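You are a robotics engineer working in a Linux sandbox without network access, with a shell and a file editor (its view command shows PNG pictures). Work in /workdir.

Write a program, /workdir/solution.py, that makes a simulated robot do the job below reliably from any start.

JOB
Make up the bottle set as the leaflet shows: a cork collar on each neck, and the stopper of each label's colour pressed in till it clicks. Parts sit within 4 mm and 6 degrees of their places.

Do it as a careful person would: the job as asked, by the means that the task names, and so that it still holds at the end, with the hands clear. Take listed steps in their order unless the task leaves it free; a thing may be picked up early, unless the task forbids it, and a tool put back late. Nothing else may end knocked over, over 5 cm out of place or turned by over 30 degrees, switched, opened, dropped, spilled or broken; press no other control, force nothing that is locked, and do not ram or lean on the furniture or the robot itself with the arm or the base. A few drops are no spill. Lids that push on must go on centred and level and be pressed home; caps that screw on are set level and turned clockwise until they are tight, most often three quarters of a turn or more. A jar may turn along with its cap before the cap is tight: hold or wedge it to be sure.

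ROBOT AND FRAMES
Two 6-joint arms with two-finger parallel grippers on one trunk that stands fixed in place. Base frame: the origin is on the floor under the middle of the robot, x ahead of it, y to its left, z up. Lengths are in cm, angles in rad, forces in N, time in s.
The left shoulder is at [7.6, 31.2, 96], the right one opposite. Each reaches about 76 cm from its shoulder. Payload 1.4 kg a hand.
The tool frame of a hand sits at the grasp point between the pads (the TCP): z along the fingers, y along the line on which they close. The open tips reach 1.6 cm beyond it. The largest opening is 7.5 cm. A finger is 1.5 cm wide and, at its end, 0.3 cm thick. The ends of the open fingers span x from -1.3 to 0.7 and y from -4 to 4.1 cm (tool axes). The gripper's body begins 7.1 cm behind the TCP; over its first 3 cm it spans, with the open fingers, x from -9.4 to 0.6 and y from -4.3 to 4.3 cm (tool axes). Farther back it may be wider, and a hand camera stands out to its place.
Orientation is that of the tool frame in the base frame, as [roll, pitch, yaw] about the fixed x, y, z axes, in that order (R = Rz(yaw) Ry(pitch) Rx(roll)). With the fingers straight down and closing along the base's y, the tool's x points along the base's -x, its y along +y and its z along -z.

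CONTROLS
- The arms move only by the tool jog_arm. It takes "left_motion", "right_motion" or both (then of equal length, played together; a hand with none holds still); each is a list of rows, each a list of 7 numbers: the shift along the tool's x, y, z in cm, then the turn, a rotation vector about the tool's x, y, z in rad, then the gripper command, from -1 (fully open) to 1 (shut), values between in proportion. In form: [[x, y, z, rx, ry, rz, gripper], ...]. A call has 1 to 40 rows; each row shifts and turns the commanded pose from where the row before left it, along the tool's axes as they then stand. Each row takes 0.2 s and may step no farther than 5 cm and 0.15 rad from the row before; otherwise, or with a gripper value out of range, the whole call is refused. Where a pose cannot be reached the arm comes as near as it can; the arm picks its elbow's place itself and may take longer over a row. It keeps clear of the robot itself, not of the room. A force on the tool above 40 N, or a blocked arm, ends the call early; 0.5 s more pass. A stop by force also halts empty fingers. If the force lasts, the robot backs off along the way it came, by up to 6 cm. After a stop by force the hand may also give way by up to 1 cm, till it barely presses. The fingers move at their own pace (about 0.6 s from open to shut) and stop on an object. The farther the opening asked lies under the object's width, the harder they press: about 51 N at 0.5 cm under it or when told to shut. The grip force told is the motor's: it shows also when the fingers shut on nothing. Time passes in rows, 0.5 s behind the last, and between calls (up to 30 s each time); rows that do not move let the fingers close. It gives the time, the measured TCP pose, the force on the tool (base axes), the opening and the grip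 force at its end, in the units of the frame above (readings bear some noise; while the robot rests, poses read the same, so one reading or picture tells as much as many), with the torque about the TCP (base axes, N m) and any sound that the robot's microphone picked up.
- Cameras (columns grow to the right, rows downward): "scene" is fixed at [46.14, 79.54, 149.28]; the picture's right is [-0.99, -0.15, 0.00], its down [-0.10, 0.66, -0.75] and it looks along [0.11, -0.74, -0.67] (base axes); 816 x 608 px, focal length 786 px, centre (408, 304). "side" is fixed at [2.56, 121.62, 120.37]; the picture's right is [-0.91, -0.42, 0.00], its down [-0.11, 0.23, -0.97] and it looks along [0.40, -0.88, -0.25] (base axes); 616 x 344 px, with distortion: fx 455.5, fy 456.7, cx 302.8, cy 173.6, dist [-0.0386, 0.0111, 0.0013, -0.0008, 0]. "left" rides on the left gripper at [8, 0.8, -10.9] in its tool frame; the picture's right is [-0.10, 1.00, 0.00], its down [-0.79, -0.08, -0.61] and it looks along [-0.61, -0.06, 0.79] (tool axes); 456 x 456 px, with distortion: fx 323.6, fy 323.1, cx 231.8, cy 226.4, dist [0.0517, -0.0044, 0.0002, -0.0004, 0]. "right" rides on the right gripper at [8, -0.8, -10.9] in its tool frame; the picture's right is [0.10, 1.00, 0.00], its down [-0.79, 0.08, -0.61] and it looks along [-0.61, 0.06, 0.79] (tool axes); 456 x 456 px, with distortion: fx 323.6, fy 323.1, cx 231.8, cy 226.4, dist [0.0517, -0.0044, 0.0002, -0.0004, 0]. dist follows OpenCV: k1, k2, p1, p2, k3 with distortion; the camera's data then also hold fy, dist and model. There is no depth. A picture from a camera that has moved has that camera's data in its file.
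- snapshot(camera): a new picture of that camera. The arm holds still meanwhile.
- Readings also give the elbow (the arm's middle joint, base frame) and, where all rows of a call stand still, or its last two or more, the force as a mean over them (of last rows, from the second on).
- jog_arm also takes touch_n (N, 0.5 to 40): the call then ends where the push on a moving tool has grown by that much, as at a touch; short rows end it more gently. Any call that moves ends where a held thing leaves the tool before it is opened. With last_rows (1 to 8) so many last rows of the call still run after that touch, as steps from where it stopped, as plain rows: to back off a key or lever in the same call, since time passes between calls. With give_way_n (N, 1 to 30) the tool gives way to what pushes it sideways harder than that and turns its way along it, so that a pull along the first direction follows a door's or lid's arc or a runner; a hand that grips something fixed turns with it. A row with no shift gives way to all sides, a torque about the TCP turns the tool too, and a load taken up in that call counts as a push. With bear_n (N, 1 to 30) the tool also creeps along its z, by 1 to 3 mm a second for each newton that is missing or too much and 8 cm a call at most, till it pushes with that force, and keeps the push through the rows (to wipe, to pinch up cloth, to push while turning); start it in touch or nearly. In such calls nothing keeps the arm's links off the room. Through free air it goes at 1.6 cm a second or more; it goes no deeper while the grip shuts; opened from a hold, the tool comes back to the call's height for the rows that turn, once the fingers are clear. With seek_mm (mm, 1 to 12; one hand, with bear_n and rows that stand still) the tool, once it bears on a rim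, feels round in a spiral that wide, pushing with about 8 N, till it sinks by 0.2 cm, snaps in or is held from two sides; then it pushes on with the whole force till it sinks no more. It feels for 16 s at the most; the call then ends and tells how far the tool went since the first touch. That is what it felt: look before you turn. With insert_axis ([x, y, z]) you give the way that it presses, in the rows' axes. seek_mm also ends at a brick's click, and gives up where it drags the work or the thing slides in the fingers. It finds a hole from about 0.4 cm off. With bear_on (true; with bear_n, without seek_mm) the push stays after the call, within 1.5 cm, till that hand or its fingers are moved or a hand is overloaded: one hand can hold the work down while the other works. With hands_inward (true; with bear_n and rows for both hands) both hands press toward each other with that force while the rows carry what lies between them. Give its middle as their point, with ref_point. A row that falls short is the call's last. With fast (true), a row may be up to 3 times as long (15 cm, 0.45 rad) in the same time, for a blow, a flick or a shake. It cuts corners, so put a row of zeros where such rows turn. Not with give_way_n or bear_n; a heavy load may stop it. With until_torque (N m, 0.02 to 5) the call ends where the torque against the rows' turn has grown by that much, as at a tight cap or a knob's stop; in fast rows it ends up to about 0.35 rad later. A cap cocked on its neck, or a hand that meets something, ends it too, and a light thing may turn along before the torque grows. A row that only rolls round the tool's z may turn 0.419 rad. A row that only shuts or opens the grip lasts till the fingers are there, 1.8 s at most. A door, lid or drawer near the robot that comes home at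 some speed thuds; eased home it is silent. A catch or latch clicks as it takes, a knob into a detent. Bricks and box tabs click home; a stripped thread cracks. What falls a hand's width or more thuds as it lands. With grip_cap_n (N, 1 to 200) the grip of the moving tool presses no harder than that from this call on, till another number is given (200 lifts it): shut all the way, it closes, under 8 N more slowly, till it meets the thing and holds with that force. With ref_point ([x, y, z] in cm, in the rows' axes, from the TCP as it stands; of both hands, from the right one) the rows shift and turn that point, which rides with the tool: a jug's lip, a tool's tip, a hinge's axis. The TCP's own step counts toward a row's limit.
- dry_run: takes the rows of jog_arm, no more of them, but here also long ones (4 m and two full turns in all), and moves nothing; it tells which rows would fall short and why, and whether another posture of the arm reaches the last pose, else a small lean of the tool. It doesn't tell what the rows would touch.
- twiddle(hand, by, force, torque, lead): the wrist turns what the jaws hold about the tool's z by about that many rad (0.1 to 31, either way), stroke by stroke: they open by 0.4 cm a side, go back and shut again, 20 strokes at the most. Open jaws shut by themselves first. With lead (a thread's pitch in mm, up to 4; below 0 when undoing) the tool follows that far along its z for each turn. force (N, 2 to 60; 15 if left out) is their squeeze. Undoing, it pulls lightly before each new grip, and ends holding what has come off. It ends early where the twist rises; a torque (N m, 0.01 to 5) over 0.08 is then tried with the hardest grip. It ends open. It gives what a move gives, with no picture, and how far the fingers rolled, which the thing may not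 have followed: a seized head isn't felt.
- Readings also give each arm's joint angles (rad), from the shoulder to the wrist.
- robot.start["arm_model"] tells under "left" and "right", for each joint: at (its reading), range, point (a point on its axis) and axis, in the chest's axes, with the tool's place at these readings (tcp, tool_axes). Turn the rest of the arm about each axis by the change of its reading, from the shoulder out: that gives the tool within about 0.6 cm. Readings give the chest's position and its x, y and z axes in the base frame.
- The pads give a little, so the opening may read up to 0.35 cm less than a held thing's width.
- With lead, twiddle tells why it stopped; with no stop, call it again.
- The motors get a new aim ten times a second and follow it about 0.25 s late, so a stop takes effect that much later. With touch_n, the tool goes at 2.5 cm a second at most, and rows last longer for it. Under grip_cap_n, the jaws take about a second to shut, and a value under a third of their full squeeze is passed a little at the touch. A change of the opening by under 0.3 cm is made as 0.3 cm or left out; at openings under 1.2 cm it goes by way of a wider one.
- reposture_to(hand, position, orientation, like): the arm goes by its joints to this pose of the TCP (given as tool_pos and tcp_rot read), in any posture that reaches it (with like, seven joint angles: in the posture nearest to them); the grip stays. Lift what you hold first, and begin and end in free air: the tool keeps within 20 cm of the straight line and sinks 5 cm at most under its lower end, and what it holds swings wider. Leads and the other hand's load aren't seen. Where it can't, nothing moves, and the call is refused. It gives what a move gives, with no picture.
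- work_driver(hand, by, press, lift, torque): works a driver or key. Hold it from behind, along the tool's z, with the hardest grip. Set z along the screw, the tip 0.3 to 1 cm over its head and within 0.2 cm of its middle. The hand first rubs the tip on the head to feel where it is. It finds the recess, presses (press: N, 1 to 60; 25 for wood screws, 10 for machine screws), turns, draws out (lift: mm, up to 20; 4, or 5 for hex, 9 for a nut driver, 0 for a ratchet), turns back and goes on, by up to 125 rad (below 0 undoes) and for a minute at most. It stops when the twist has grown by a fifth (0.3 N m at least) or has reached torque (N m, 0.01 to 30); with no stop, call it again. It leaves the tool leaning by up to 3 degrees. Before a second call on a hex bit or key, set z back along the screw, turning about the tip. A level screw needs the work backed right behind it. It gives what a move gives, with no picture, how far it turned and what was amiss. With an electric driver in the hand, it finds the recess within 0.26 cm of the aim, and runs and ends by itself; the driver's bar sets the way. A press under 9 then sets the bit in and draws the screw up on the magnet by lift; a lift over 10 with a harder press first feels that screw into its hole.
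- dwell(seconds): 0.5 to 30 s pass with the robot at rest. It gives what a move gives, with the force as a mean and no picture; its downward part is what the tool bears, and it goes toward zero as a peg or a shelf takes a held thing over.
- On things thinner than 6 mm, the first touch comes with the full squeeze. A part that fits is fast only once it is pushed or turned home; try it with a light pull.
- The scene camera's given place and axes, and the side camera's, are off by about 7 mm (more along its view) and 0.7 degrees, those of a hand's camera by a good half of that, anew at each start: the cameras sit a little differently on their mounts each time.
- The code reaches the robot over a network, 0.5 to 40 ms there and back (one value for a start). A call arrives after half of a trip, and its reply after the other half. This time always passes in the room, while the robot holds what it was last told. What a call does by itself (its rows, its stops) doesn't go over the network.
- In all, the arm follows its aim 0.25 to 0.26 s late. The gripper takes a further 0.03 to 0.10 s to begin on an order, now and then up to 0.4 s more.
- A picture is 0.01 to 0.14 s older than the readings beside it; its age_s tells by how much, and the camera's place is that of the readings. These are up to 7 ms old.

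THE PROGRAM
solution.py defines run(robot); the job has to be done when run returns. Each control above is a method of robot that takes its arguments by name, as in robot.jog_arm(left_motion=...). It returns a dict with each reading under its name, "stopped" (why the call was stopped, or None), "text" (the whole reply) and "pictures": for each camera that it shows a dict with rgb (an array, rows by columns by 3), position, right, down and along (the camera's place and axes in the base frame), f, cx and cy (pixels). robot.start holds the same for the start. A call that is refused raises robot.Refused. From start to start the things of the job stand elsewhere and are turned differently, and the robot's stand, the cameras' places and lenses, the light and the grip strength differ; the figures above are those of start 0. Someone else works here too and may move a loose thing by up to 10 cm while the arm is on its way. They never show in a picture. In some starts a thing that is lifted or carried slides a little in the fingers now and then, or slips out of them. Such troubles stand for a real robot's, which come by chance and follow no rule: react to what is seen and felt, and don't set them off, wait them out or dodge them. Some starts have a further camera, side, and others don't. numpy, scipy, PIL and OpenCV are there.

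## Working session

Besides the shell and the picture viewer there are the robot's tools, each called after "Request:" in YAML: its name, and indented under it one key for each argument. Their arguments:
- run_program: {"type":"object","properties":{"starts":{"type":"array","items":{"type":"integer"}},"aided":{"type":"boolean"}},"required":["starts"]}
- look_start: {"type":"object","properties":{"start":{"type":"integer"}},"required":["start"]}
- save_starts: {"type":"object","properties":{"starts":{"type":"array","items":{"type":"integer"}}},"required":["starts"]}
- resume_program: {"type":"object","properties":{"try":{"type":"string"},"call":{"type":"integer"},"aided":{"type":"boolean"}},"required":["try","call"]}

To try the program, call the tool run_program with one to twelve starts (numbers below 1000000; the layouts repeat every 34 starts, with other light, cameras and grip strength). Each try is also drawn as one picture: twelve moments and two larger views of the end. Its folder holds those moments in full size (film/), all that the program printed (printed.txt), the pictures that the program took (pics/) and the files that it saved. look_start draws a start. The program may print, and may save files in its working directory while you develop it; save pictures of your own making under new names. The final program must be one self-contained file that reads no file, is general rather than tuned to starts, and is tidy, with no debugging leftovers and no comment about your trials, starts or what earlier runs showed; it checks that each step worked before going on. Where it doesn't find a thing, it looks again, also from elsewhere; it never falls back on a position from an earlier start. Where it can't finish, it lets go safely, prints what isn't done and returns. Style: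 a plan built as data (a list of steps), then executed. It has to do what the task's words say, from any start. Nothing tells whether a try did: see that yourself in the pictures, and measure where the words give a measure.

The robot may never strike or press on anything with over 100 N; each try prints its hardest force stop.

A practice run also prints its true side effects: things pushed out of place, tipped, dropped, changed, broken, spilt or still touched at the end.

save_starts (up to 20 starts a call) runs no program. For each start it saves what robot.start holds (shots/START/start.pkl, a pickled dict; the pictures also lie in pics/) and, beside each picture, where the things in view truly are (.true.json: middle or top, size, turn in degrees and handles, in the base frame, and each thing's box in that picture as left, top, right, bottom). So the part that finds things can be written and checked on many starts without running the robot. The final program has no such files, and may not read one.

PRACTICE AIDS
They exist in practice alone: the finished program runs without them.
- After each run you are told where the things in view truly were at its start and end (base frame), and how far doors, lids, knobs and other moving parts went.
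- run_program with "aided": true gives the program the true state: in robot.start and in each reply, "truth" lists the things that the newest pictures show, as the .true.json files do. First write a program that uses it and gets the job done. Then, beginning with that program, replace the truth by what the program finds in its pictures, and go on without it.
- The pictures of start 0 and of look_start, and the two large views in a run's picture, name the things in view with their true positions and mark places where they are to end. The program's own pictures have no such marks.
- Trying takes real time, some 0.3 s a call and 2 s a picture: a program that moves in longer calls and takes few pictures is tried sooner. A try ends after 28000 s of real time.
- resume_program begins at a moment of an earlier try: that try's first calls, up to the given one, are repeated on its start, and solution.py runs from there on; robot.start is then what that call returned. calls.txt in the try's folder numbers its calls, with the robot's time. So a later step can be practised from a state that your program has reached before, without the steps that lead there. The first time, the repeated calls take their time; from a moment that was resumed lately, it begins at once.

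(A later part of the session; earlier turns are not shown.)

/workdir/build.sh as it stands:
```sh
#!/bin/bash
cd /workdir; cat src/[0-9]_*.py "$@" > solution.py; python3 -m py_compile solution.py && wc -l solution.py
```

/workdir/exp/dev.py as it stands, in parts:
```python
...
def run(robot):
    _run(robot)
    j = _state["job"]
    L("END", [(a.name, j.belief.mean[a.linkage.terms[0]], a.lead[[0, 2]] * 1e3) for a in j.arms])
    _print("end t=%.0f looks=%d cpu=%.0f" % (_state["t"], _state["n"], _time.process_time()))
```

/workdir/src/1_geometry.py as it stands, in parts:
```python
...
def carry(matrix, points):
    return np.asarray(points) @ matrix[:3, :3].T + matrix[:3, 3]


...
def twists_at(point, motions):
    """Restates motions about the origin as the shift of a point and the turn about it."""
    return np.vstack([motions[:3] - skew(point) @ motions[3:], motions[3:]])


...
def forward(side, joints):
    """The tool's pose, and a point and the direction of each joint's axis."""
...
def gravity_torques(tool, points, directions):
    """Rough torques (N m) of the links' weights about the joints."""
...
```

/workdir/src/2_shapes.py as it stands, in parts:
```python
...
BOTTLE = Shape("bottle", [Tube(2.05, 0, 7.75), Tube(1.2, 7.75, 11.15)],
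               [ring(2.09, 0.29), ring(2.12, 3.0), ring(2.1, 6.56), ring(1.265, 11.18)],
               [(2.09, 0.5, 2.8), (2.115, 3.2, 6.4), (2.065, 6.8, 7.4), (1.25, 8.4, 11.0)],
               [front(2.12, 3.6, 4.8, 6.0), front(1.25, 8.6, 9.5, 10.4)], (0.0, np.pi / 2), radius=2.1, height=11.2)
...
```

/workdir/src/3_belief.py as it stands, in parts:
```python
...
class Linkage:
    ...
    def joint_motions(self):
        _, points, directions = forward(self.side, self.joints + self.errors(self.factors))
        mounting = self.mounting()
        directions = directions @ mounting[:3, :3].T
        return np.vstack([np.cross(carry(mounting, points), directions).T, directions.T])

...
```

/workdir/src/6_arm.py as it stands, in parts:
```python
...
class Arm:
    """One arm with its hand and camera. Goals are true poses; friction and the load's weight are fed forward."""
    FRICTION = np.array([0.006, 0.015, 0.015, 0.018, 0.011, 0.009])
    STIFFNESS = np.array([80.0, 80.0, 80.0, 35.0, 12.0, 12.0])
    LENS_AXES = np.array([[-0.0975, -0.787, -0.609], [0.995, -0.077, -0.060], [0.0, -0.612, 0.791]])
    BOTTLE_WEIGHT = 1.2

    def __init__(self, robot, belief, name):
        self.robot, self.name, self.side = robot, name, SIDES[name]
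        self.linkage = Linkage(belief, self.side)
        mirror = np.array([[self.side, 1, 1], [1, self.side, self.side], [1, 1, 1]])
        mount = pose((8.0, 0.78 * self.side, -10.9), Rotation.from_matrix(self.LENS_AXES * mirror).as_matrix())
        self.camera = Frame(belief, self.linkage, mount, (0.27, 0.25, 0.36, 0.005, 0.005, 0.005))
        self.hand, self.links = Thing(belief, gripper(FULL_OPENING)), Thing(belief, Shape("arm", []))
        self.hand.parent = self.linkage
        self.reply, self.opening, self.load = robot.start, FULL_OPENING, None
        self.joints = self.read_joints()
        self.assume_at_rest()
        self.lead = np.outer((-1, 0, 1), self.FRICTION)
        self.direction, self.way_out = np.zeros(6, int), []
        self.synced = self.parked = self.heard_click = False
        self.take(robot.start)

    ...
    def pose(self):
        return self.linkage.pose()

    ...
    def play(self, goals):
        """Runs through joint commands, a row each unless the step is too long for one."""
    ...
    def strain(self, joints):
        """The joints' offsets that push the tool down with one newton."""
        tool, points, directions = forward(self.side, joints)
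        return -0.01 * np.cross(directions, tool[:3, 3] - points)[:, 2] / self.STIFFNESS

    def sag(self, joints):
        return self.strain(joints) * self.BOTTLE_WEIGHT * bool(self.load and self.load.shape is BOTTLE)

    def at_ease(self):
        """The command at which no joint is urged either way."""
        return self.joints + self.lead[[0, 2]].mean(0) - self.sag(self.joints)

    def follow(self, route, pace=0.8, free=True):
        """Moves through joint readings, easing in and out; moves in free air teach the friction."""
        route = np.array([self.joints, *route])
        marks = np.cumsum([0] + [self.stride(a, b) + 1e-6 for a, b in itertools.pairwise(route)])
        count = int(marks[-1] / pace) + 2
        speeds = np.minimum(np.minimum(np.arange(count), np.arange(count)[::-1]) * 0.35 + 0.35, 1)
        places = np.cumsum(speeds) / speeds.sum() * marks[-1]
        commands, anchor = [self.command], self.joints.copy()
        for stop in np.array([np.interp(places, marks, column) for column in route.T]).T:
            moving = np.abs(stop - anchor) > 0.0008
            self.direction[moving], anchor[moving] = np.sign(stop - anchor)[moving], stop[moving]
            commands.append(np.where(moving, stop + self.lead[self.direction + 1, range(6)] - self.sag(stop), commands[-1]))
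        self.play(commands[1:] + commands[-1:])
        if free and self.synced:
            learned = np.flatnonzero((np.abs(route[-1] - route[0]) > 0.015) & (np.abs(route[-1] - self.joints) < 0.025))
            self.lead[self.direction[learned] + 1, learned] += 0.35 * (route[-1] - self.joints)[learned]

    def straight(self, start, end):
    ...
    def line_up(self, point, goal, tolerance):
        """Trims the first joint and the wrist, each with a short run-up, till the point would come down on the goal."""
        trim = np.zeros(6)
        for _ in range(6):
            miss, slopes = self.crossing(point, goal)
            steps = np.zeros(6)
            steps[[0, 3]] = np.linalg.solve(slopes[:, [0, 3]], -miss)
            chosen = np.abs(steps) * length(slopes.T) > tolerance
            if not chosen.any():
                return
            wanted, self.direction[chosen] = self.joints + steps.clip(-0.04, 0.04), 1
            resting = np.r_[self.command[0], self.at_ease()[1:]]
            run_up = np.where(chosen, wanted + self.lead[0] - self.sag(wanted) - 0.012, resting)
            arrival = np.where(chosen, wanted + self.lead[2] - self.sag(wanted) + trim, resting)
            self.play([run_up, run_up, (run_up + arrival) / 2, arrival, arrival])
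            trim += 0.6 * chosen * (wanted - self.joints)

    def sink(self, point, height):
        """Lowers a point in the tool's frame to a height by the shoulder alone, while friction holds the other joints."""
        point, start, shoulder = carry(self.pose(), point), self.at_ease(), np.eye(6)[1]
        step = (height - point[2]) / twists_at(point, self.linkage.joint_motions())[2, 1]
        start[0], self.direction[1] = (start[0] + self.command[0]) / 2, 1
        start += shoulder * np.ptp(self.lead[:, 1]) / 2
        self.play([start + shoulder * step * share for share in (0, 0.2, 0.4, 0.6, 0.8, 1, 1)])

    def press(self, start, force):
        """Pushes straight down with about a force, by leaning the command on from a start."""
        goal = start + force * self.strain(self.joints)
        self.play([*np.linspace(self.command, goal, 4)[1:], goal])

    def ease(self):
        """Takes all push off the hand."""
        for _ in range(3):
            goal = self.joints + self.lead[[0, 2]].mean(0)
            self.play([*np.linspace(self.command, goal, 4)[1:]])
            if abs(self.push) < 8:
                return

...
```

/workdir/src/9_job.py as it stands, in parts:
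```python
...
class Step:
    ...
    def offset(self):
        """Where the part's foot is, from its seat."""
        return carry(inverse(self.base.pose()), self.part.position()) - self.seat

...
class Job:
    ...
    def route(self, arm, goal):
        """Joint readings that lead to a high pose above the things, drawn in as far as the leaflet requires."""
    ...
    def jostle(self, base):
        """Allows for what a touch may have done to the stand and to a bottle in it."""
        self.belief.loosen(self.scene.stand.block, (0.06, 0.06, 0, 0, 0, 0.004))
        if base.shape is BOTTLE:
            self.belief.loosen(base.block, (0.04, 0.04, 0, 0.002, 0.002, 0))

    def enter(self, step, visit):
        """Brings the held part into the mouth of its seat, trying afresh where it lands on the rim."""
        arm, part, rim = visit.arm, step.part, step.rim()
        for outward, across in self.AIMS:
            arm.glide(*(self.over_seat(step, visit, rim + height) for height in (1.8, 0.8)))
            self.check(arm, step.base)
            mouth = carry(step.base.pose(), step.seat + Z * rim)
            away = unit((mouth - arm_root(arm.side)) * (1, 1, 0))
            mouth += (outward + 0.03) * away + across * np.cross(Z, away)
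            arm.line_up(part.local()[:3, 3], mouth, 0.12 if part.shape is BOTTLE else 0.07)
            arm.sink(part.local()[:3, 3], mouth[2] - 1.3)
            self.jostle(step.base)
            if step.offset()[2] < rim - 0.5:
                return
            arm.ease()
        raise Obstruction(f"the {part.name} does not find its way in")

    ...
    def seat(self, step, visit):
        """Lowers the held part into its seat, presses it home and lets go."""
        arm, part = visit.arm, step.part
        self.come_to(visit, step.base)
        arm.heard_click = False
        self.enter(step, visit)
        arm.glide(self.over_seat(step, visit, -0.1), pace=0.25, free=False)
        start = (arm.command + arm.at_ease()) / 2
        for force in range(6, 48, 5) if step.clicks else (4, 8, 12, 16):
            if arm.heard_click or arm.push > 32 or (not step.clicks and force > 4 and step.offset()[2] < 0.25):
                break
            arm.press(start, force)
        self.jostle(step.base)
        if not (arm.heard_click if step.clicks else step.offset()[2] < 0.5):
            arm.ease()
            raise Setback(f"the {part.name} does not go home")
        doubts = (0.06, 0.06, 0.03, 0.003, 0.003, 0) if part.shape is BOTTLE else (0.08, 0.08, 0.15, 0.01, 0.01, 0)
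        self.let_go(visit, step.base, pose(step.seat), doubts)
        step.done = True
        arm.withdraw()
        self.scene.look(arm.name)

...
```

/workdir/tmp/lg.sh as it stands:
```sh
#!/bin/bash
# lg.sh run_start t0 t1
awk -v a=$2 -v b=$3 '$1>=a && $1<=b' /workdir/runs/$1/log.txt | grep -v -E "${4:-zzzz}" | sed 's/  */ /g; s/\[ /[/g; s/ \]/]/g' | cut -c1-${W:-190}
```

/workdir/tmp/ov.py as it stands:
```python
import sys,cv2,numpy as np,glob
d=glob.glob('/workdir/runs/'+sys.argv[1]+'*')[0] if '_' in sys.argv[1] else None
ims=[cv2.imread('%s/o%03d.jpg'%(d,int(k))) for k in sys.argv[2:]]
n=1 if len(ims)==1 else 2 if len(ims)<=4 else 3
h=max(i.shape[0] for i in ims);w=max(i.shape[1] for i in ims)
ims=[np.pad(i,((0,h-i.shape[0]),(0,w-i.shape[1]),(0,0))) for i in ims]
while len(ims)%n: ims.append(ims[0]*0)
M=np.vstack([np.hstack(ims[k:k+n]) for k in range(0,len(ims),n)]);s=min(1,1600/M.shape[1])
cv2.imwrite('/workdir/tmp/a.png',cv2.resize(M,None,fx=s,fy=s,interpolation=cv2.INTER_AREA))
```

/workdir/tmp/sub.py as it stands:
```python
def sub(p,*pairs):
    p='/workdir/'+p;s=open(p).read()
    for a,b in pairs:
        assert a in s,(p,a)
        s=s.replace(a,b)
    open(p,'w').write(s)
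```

```bash
cd /workdir && cat runs/018_start2/log.txt runs/018_start9/log.txt
```

```text
left start centre [-0.2 -1.8 -2.3 -1.5  0.1  0.2] half [ 7.8 15.1 14.6 17.1 12.  11.6]
left tour 0 centre [ 0.1 -1.8 -1.9 -0.9  0.3  0.7] half [ 5.1 13.6 16.2 15.  10.2  9.5]
left tour 1 centre [ 0.6  0.2 -3.3  1.2  2.3  0.8] half [ 7.3 13.8 16.9 14.7 11.7 10.8]
left r=20 g=[ 4.2  5.  -0.  -0. ] centre [-0.3 -1.1 -2.3 -0.8 -0.5  0.4] half [ 6.7 13.3 14.2 13.5 11.5 11.2]
left r=30 g=[6.3 5.4 0.3 0. ] centre [-0.5 -2.1 -1.2 -1.2 -0.8 -0.4] half [ 4.9 14.7 18.3 12.1  9.7  8.1]
left r=40 g=[8.8 5.6 0.5 0. ] centre [-0.2 -2.9 -0.  -1.1  0.   0.1] half [ 5.1 20.5 11.6 16.9  9.9 10.4]
left r=48 g=[10.2  5.9  0.8  0. ] centre [ 0.2 -2.6 -3.2  0.2 -0.2 -1.1] half [ 6.3 22.9 11.1 17.8 12.  14.1]
left r=55 g=[10.8  6.3  1.2 -0. ] centre [ 0.5 -1.2 -4.1  0.7  0.3  1.3] half [ 5.7 21.8 15.1 19.7 11.6 12.2]
right start centre [ 0.6 -1.3 -0.9 -1.9  0.5 -0.8] half [ 8.  14.7 16.3 15.8 13.9 13. ]
right r=20 g=[ 4.2  5.  -0.1  0. ] centre [-0.6 -0.3 -3.5 -0.8  0.   0.2] half [ 7.7 13.8 14.6 12.9 12.9 11.2]
right r=30 g=[ 6.2  5.4  0.3 -0. ] centre [-0.9 -2.2 -3.5  0.9 -1.3 -2.6] half [ 6.4 18.7 12.3 18.5 12.4 11.7]
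right r=40 g=[ 8.8  5.6  0.5 -0. ] centre [-1.7 -1.6 -3.4 -0.8 -2.2 -0.9] half [ 7.7 20.7 13.4 17.2 13.2 12.7]
right r=48 g=[10.1  5.9  0.8 -0. ] centre [-1.  -5.2  2.  -1.8 -0.6 -0.2] half [ 8.1 22.2 14.1 17.2 15.5 13.9]
right r=55 g=[10.8  6.3  1.2 -0. ] centre [-0.1 -2.6 -2.9 -0.5 -0.4  1.1] half [ 6.9 23.  15.6 19.3 13.5 10.6]
left start centre [ 0.9  0.1 -6.2  2.5  0.7  1.3] half [ 6.2 14.7 15.7 13.5 10.8  7.9]
left tour 0 centre [ 0.1 -3.  -1.1 -1.3  0.   1.1] half [ 6.5 13.1 18.4 10.9 11.3  8.7]
left tour 1 centre [-1.6 -2.3 -1.8 -0.  -1.  -0.8] half [ 6.4 15.5 14.9 14.4 11.3  8.4]
left r=20 g=[ 4.2  5.  -0.  -0. ] centre [-0.5  0.3 -2.5  0.7 -0.7  0.7] half [ 4.  12.5 15.2  9.9 10.1  6.7]
left r=30 g=[ 6.2  5.4  0.3 -0. ] centre [-0.4 -1.9 -0.9 -2.1 -1.  -0.9] half [ 4.9 16.9 14.1 15.  10.3  7.3]
left r=40 g=[ 8.8  5.6  0.5 -0. ] centre [ 0.5 -2.2 -1.6  0.5 -0.7  2.2] half [ 6.2 18.1 17.7 11.5 10.3  8.5]
left r=48 g=[10.2  5.9  0.8 -0. ] centre [ 0.2 -0.1 -7.9  3.4 -0.5  0.1] half [ 6.3 21.9 13.1 15.  13.2  9.6]
left r=55 g=[10.8  6.3  1.3 -0. ] centre [ 0.7 -1.8 -4.9  1.4  1.1  0. ] half [ 5.2 21.4 15.  16.5 11.9 11.7]
right start centre [ 0.7 -2.9 -0.5 -2.3 -1.  -0.4] half [ 5.7 16.5 15.7 12.  11.1  9.1]
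right r=20 g=[ 4.2  5.  -0.   0. ] centre [ 0.6 -2.1 -2.1 -0.1 -0.5  2.1] half [ 8.9 14.7 16.3  8.7 12.  11.4]
right r=30 g=[ 6.2  5.4  0.3 -0. ] centre [-0.4 -2.3 -2.4 -0.2  0.2 -1. ] half [ 6.1 16.2 19.   9.4 11.6 11.7]
right r=40 g=[8.8 5.6 0.5 0. ] centre [-1.  -2.5 -2.1  0.8 -2.6  0.6] half [ 6.5 20.  17.7 10.1 10.8  8.8]
right r=48 g=[10.1  5.9  0.8  0. ] centre [ 0.2 -2.9 -5.5 -0.7 -0.1 -0.3] half [ 7.1 24.6 11.6 16.3 13.9 11.8]
right r=55 g=[10.8  6.3  1.2 -0. ] centre [-0.2 -3.6 -2.  -3.   0.5  0.3] half [ 5.9 26.8 12.7 18.4 12.1 12.4]
```

```bash
cd /workdir && python3 - <<'EOF'
import sys; sys.path.insert(0,'tmp')
from sub import sub
sub('src/6_arm.py',
('''    FRICTION = np.array([0.006, 0.015, 0.015, 0.018, 0.011, 0.009])
''','''    FRICTION = np.array([0.0063, 0.0072, 0.0068, 0.012, 0.0115, 0.0102])
    FRICTION_BY_LOAD = np.array([0.0, 0.0015, 0.0015, 0.005, 0.008, 0.0])
    DROOP = np.array([0.0, 0.002, 0.0027, 0.0, 0.0, 0.0])
'''),
('''        self.lead = np.outer((-1, 0, 1), self.FRICTION)
        self.direction, self.way_out = np.zeros(6, int), []
''','''        self.direction, self.extra_friction, self.way_out = np.zeros(6, int), np.zeros(6), []
'''),
('''    def sag(self, joints):
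        return self.strain(joints) * self.BOTTLE_WEIGHT * bool(self.load and self.load.shape is BOTTLE)

    def at_ease(self):
        """The command at which no joint is urged either way."""
        return self.joints + self.lead[[0, 2]].mean(0) - self.sag(self.joints)
''','''    def order(self, joints, direction=0):
        """The command that makes the joints stop at some readings if they come in a direction; 0 urges them neither way."""
        weights = np.abs(gravity_torques(*forward(self.side, joints)))
        friction = self.FRICTION + self.FRICTION_BY_LOAD * weights + self.extra_friction
        sag = self.strain(joints) * self.BOTTLE_WEIGHT * bool(self.load and self.load.shape is BOTTLE)
        return joints + direction * friction - self.DROOP - sag
'''),
('np.where(moving, stop + self.lead[self.direction + 1, range(6)] - self.sag(stop), commands[-1])','np.where(moving, self.order(stop, self.direction), commands[-1])'),
('''            learned = np.flatnonzero((np.abs(route[-1] - route[0]) > 0.015) & (np.abs(route[-1] - self.joints) < 0.025))
            self.lead[self.direction[learned] + 1, learned] += 0.35 * (route[-1] - self.joints)[learned]
''','''            shortfall = self.direction * (route[-1] - self.joints).clip(-0.008, 0.008) * (np.abs(route[-1] - route[0]) > 0.03)
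            self.extra_friction = (self.extra_friction + 0.15 * shortfall).clip(-0.004, 0.008)
'''),
('''            resting = np.r_[self.command[0], self.at_ease()[1:]]
            run_up = np.where(chosen, wanted + self.lead[0] - self.sag(wanted) - 0.012, resting)
            arrival = np.where(chosen, wanted + self.lead[2] - self.sag(wanted) + trim, resting)
''','''            resting = np.r_[self.command[0], self.order(self.joints)[1:]]
            run_up = np.where(chosen, self.order(wanted, -1) - 0.012, resting)
            arrival = np.where(chosen, self.order(wanted, 1) + trim, resting)
'''),
('''        point, start, shoulder = carry(self.pose(), point), self.at_ease(), np.eye(6)[1]
        step = (height - point[2]) / twists_at(point, self.linkage.joint_motions())[2, 1]
        start[0], self.direction[1] = (start[0] + self.command[0]) / 2, 1
        start += shoulder * np.ptp(self.lead[:, 1]) / 2
''','''        point, shoulder = carry(self.pose(), point), np.eye(6)[1]
        start = self.order(self.joints, shoulder)
        step = (height - point[2]) / twists_at(point, self.linkage.joint_motions())[2, 1]
        start[0], self.direction[1] = (start[0] + self.command[0]) / 2, 1
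'''),
('''            goal = self.joints + self.lead[[0, 2]].mean(0)
            self.play([*np.linspace(self.command, goal, 4)[1:]])
''','''            self.play([*np.linspace(self.command, self.joints - self.DROOP, 4)[1:]])
'''),
)
sub('src/9_job.py',
('''            self.jostle(step.base)
            if step.offset()[2] < rim - 0.5:
''','''            if step.offset()[2] > rim - 0.5:
                arm.press(arm.command, 2.5)
            self.jostle(step.base)
            if step.offset()[2] < rim - 0.5:
'''),
('(arm.command + arm.at_ease()) / 2','(arm.command + arm.order(arm.joints)) / 2'),
)
sub('exp/dev.py',('a.lead[[0, 2]] * 1e3','a.extra_friction * 1e3'))
EOF
grep -n "at_ease\|\.lead\|\.sag" src/*.py; ./build.sh exp/dev.py; tmp/lg.sh 015_start1 0 600 "zzz" | grep -B3 -A3 "holder is not" | cut -c1-200
```

```text
1860 solution.py
 134.1 set_opening off F [1.8 0.7 0.9] c-q [-7 -5 5 -7 7 -5] arg 5.0 w 4.98
 134.1 VISIT stand the brown bottle in its hole left take pitch 50 cost 2.1 open 6.4 at [37.31 -12.5 76.12] q [0.53 1.19 1.12 0.8 0.87 1.51] cpu 32
 138.8 look 23 left holder:0.45 brownB:0.10 redS:0.05 C1:0.23 C2:0.16 C3:0.08 NEW holder[34.06 -23.53 75.2] brownB[40.88 -7.77 76.12]tilt90 redS[54.32 -33.34 75.7] C1[50.01 -12.68 74.65] C2[
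 138.8 PRINT stand the brown bottle in its hole: the holder is not where it was
 143.3 set_opening off F [9.6 -3.4 0.2] c-q [21 -41 19 -18 -34 29] arg 6.4 w 6.39
 144.4 set_opening off F [1.1 -0.6 -0.2] c-q [-7 -5 2 -6 5 -8] arg 5.0 w 4.98
 144.4 VISIT stand the brown bottle in its hole left take pitch 50 cost 1.8 open 6.4 at [37.84 -12.47 76.12] q [0.53 1.21 1.08 0.81 0.88 1.51] cpu 38
--
 419.0 look 66 right clearB:0.64 yellowS:0.84 C2:0.73 
 419.0 VISIT press the white stopper into the blue bottle right take pitch 20 cost 0.0 open 5.3 at [32.67 -34.92 74.] q [-0.16 0.19 2.52 0.08 1.71 0.44] cpu 78
 423.8 look 67 right holder:0.34 redS:0.77 blackS:0.77 whiteS:0.60 NEW holder[34.92 -23.54 75.2]
 423.8 PRINT press the white stopper into the blue bottle: the holder is not where it was
 425.6 set_opening off F [0.5 0.5 -0.5] c-q [5 -15 3 22 -6 -4] arg 6.3 w 6.27
 426.8 set_opening off F [3.2 1.1 1.8] c-q [-2 -7 11 -14 12 10] arg 5.32 w 5.31
 426.8 VISIT press the white stopper into the blue bottle right take pitch 20 cost 0.0 open 5.3 at [32.67 -34.91 74.] q [-0.16 0.2 2.53 0.08 1.71 0.44] cpu 79
```

```bash
cd /workdir && W=260 tmp/lg.sh 015_start1 105 200 "hold \[|miss" ; python3 tmp/ov.py 015_start1 22 23 24 67
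```

```text
 106.2 glide err [0.06 0.01 0.01] 0.4deg F [-0.2 0.9 3.2]
 107.5 set_opening off F [-1.5 1.1 3.7] c-q [-5 18 4 -6 -5 -5] arg 0 w 4.11
 110.5 TEXT t: 110.5 | left_tool_pos: [20.57, 38.92, 103.08] | left_tcp_rot: [3.096, 0.031, -2.546] | left_contact_force: [0.5, 0.4, 1.1] | left_torque: [-0.01, 0.0, 0.01] | left_gripper_width: 6.39 | left_grasp_force: 0.0 | left_joint angles: [-0.524, -0.223,
 110.5 right [] stopped in row 7 (right hand): the held thing left the tool; the commanded pose is now the measured one
 110.5 PRINT stand the brown bottle in its hole: the brown bottle slipped from the right hand
 111.6 set_opening off F [-0.7 0.1 0.9] c-q [-2 -10 11 10 -16 -5] arg 6.4 w 6.39
 113.2 set_opening off F [-0.7 -0.3 -0.5] c-q [1 0 -1 0 0 1] arg 5.0 w 4.98
 114.5 glide err [-0.11 0.04 -0.23] 0.3deg F [-0.9 -1.3 -3.2]
 117.2 look 21 right stand:0.81 holder:0.83 greenB:0.84 redS:0.74 whiteS:0.55 yellowS:0.59 C1:0.75 C2:0.73 C3:0.83 NEW brownB[41.78 -7.73 76.12]tilt90
 126.0 VISIT stand the brown bottle in its hole left take pitch 48 cost 2.1 open 6.4 at [38.72 -12.42 76.12] q [0.51 1.28 0.96 0.89 0.84 1.47] cpu 27
 130.1 look 22 left holder:0.22 brownB:0.10 redS:0.02 yellowS:0.01 C1:0.01 C3:0.00 NEW brownB[40.38 -7.82 76.12]tilt90 redS[53.74 -33.4 75.7] C1[49.54 -12.75 74.65]
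 130.1 PRINT stand the brown bottle in its hole: the brown bottle is not where it was
 133.0 set_opening off F [-8.7 2.9 -1.5] c-q [17 17 -19 -10 -40 20] arg 6.4 w 6.39
 134.1 set_opening off F [1.8 0.7 0.9] c-q [-7 -5 5 -7 7 -5] arg 5.0 w 4.98
 134.1 VISIT stand the brown bottle in its hole left take pitch 50 cost 2.1 open 6.4 at [37.31 -12.5 76.12] q [0.53 1.19 1.12 0.8 0.87 1.51] cpu 32
 138.8 look 23 left holder:0.45 brownB:0.10 redS:0.05 C1:0.23 C2:0.16 C3:0.08 NEW holder[34.06 -23.53 75.2] brownB[40.88 -7.77 76.12]tilt90 redS[54.32 -33.34 75.7] C1[50.01 -12.68 74.65] C2[21.08 -7.54 74.65] C3[45.11 -34.29 74.65]
 138.8 PRINT stand the brown bottle in its hole: the holder is not where it was
 143.3 set_opening off F [9.6 -3.4 0.2] c-q [21 -41 19 -18 -34 29] arg 6.4 w 6.39
 144.4 set_opening off F [1.1 -0.6 -0.2] c-q [-7 -5 2 -6 5 -8] arg 5.0 w 4.98
 144.4 VISIT stand the brown bottle in its hole left take pitch 50 cost 1.8 open 6.4 at [37.84 -12.47 76.12] q [0.53 1.21 1.08 0.81 0.88 1.51] cpu 38
 148.7 look 24 left holder:0.85 brownB:0.64 redS:0.75 yellowS:0.16 C1:0.82 C2:0.90 C3:0.76 
 151.7 glide err [0.29 0.52 -0.25] 0.4deg F [-7.3 4.3 2.7]
 151.7 look 25 left brownB:0.62 C1:0.89 
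 153.2 glide err [0.38 0.29 0.13] 0.5deg F [-9.5 5.4 3.4]
 154.3 glide err [0.41 0.32 0.14] 0.4deg F [1.2 1.7 4.6]
 155.5 glide err [0.46 0.31 0.12] 0.5deg F [6.8 -1.4 0.4]
 156.8 set_opening off F [4. -1. -0.1] c-q [26 -19 23 -27 -13 26] arg 0 w 4.11
 159.4 glide err [0.16 0.54 -1.34] 1.9deg F [-1.7 -0.2 -3.6]
 159.4 look 26 left brownB:0.77 holder:0.83 redS:0.58 C1:0.80 C2:0.85 
 159.4 VISIT stand the brown bottle in its hole left held pitch 51 cost 0.4 open 6.4 at [30.24 8.67 74.8] q [0.45 0.21 2.6 -0.28 0.99 -0.57] cpu 39
 165.6 look 27 left brownB:0.78 stand:0.94 blueB:0.88 clearB:0.67 redS:0.23 blackS:0.53 yellowS:0.82 C2:0.36 
 170.3 glide err [-0.16 0.86 -0.73] 1.3deg F [0.4 1. 3.4] off [0.06 0.99 2.26]
 170.3 look 28 left brownB:0.79 holder:0.71 blueB:0.72 redS:0.33 blackS:0.65 C1:0.29 C2:0.78 
 180.0 line_up off [-0.03 0.07 2.37] F [1.7 1. -1.5] c-q [35 -13 -3 -28 -3 28] w 4.11
 181.9 sink off [0.11 0.29 1.07] F [-1.8 -0.2 1.3] c-q [26 -3 1 14 -8 31] w 4.11
 183.7 glide err [0.17 0.25 0.11] 0.4deg F [-2.8 2.6 9.4] off [0.19 0.17 0.01]
 185.0 press off [0.23 0.22 0.02] F [-3. 1.1 10.6] c-q [20 11 19 -10 33 28] arg 4 w 4.11
 186.2 ease off [0.21 0.12 -0.04] F [-5. 0.2 0.9] c-q [14 -13 0 2 8 19] w 4.11
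 187.5 set_opening off F [-3.2 0. 0.6] c-q [19 -11 2 -2 8 24] arg 6.4 w 6.39
 191.8 glide err [0.35 0.72 -0.69] 1.8deg F [-3. -3.2 -2.7]
 191.8 look 29 left stand:0.90 holder:0.76 brownB:0.83 blueB:0.87 clearB:0.71 redS:0.23 blackS:0.62 whiteS:0.73 yellowS:0.79 C0:0.75 C2:0.84 C3:0.48 
 191.8 VISIT stand the green bottle in its hole left take pitch 5 cost 0.0 open 6.4 at [33.95 25.58 74.] q [0.16 0.44 2.05 0.67 1.59 -0.02] cpu 42
 196.9 look 30 left stand:0.85 greenB:0.92 brownB:0.81 blueB:0.78 yellowS:0.79 C1:0.38 
 199.8 glide err [0.58 0.32 0.16] 1.5deg F [0.5 -2.2 2.]
 199.8 look 31 left greenB:0.76 
```

View /workdir/tmp/a.png

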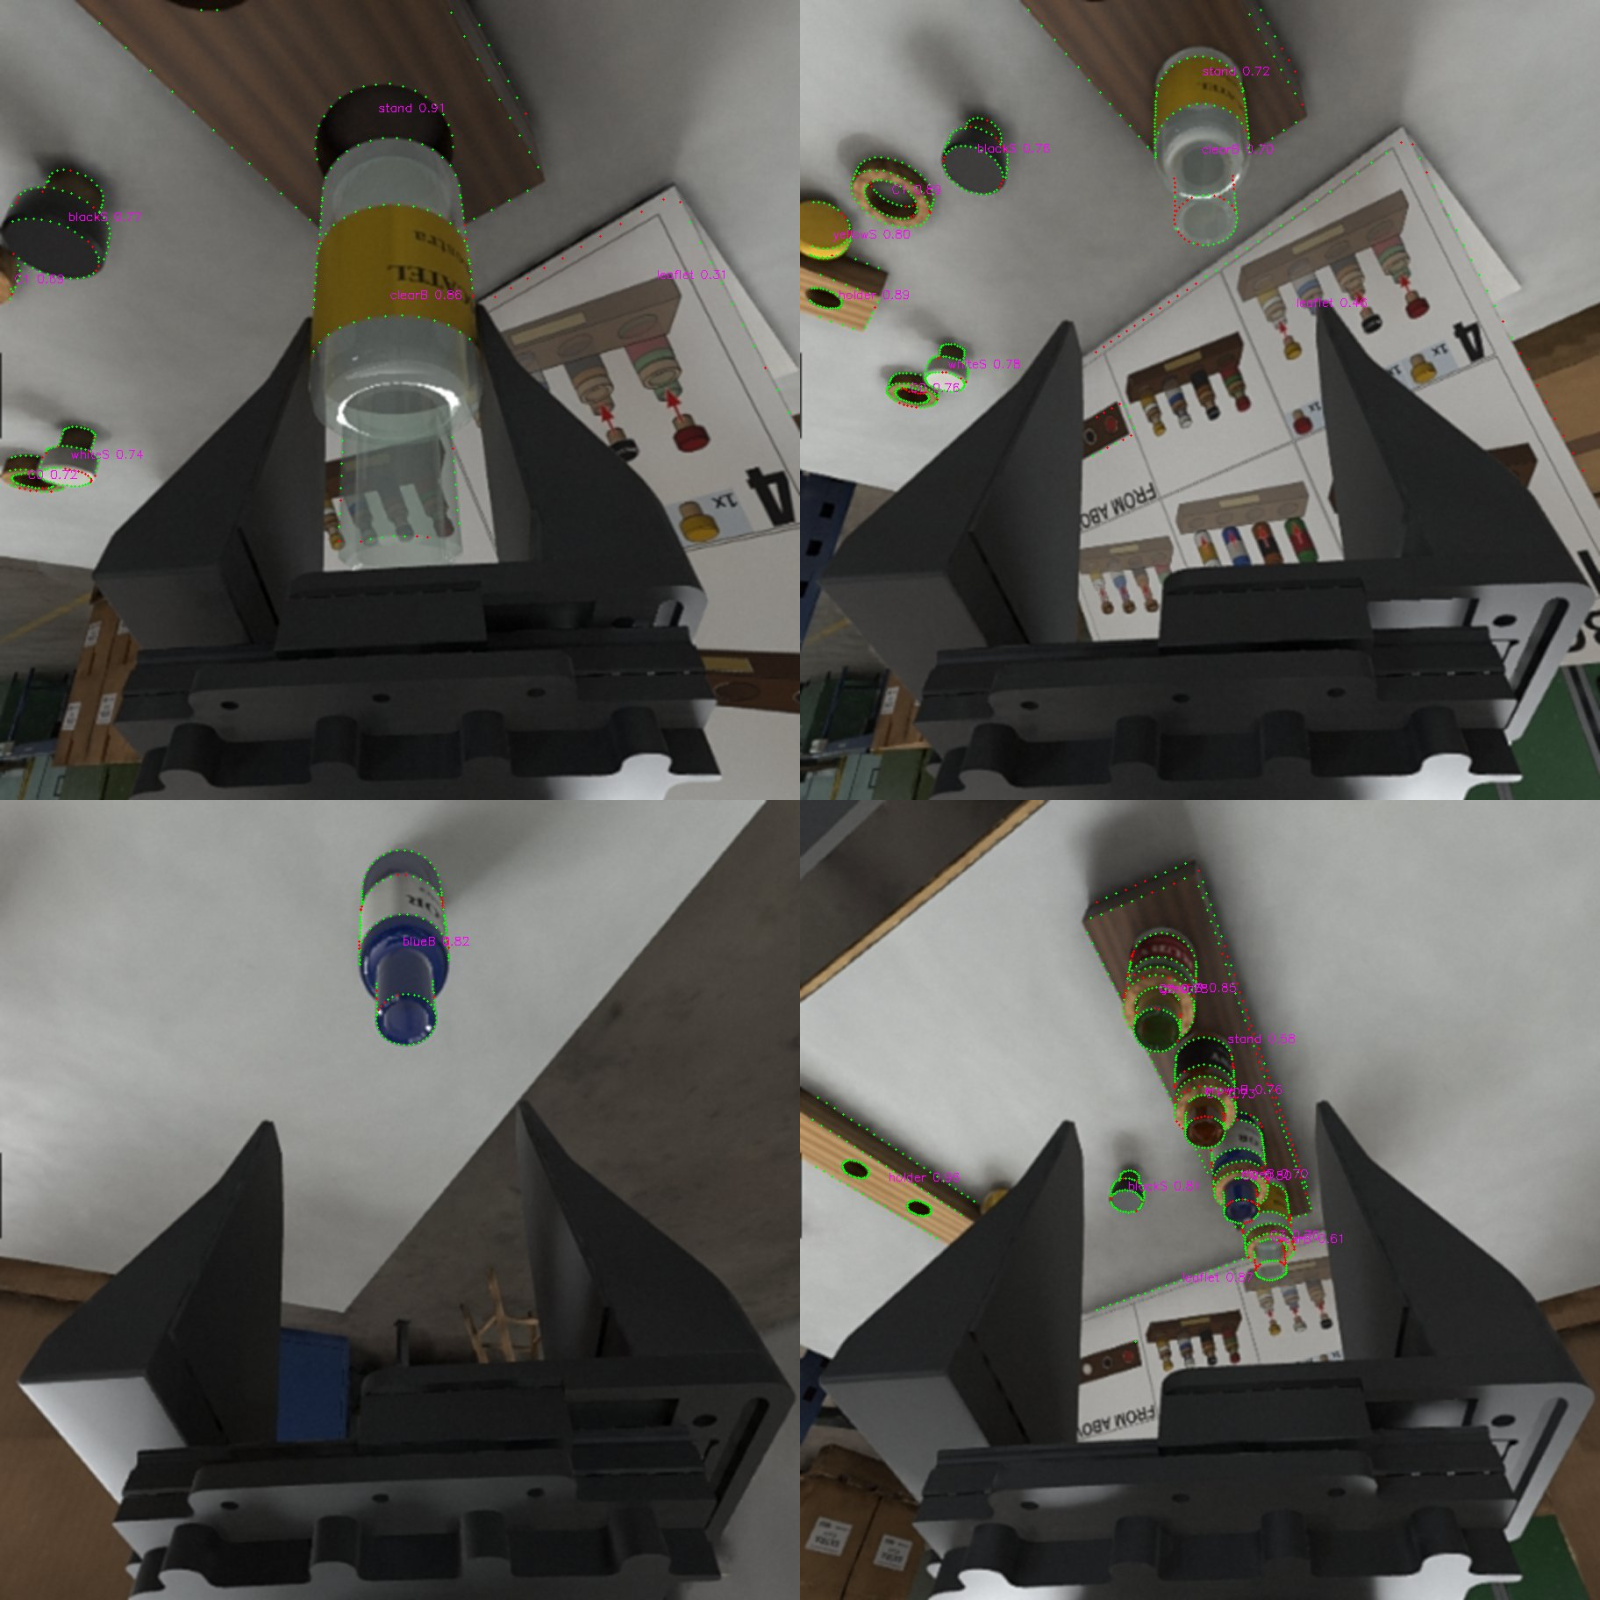

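```bash
cd /workdir && cat tmp/ov.py; ls -la tmp/a.png; ls runs/015_start1 | head -20; ls runs/015_start1 | wc -l; ls runs/015_start1/pics | head -5
```

```text
import sys,cv2,numpy as np,glob
d=glob.glob('/workdir/runs/'+sys.argv[1]+'*')[0] if '_' in sys.argv[1] else None
ims=[cv2.imread('%s/o%03d.jpg'%(d,int(k))) for k in sys.argv[2:]]
n=1 if len(ims)==1 else 2 if len(ims)<=4 else 3
h=max(i.shape[0] for i in ims);w=max(i.shape[1] for i in ims)
ims=[np.pad(i,((0,h-i.shape[0]),(0,w-i.shape[1]),(0,0))) for i in ims]
while len(ims)%n: ims.append(ims[0]*0)
M=np.vstack([np.hstack(ims[k:k+n]) for k in range(0,len(ims),n)]);s=min(1,1600/M.shape[1])
cv2.imwrite('/workdir/tmp/a.png',cv2.resize(M,None,fx=s,fy=s,interpolation=cv2.INTER_AREA))
-rw-r--r-- 1 agent agent 2377835 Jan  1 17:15 tmp/a.png
calls.txt
film
film.png
log.txt
o001.jpg
o002.jpg
o003.jpg
o004.jpg
o005.jpg
o006.jpg
o007.jpg
o008.jpg
o009.jpg
o010.jpg
o011.jpg
o012.jpg
o013.jpg
o014.jpg
o015.jpg
o016.jpg
92
000_left.json
000_left.png
000_right.json
000_right.png
000_scene.json
```

```bash
cd /workdir && sed -i "s|^d=glob.*|d='/workdir/runs/'+sys.argv[1]|; s|1600/M|1300/M|" tmp/ov.py && python3 tmp/ov.py 015_start1 22 23 24 67
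```

```text
(no output)
```

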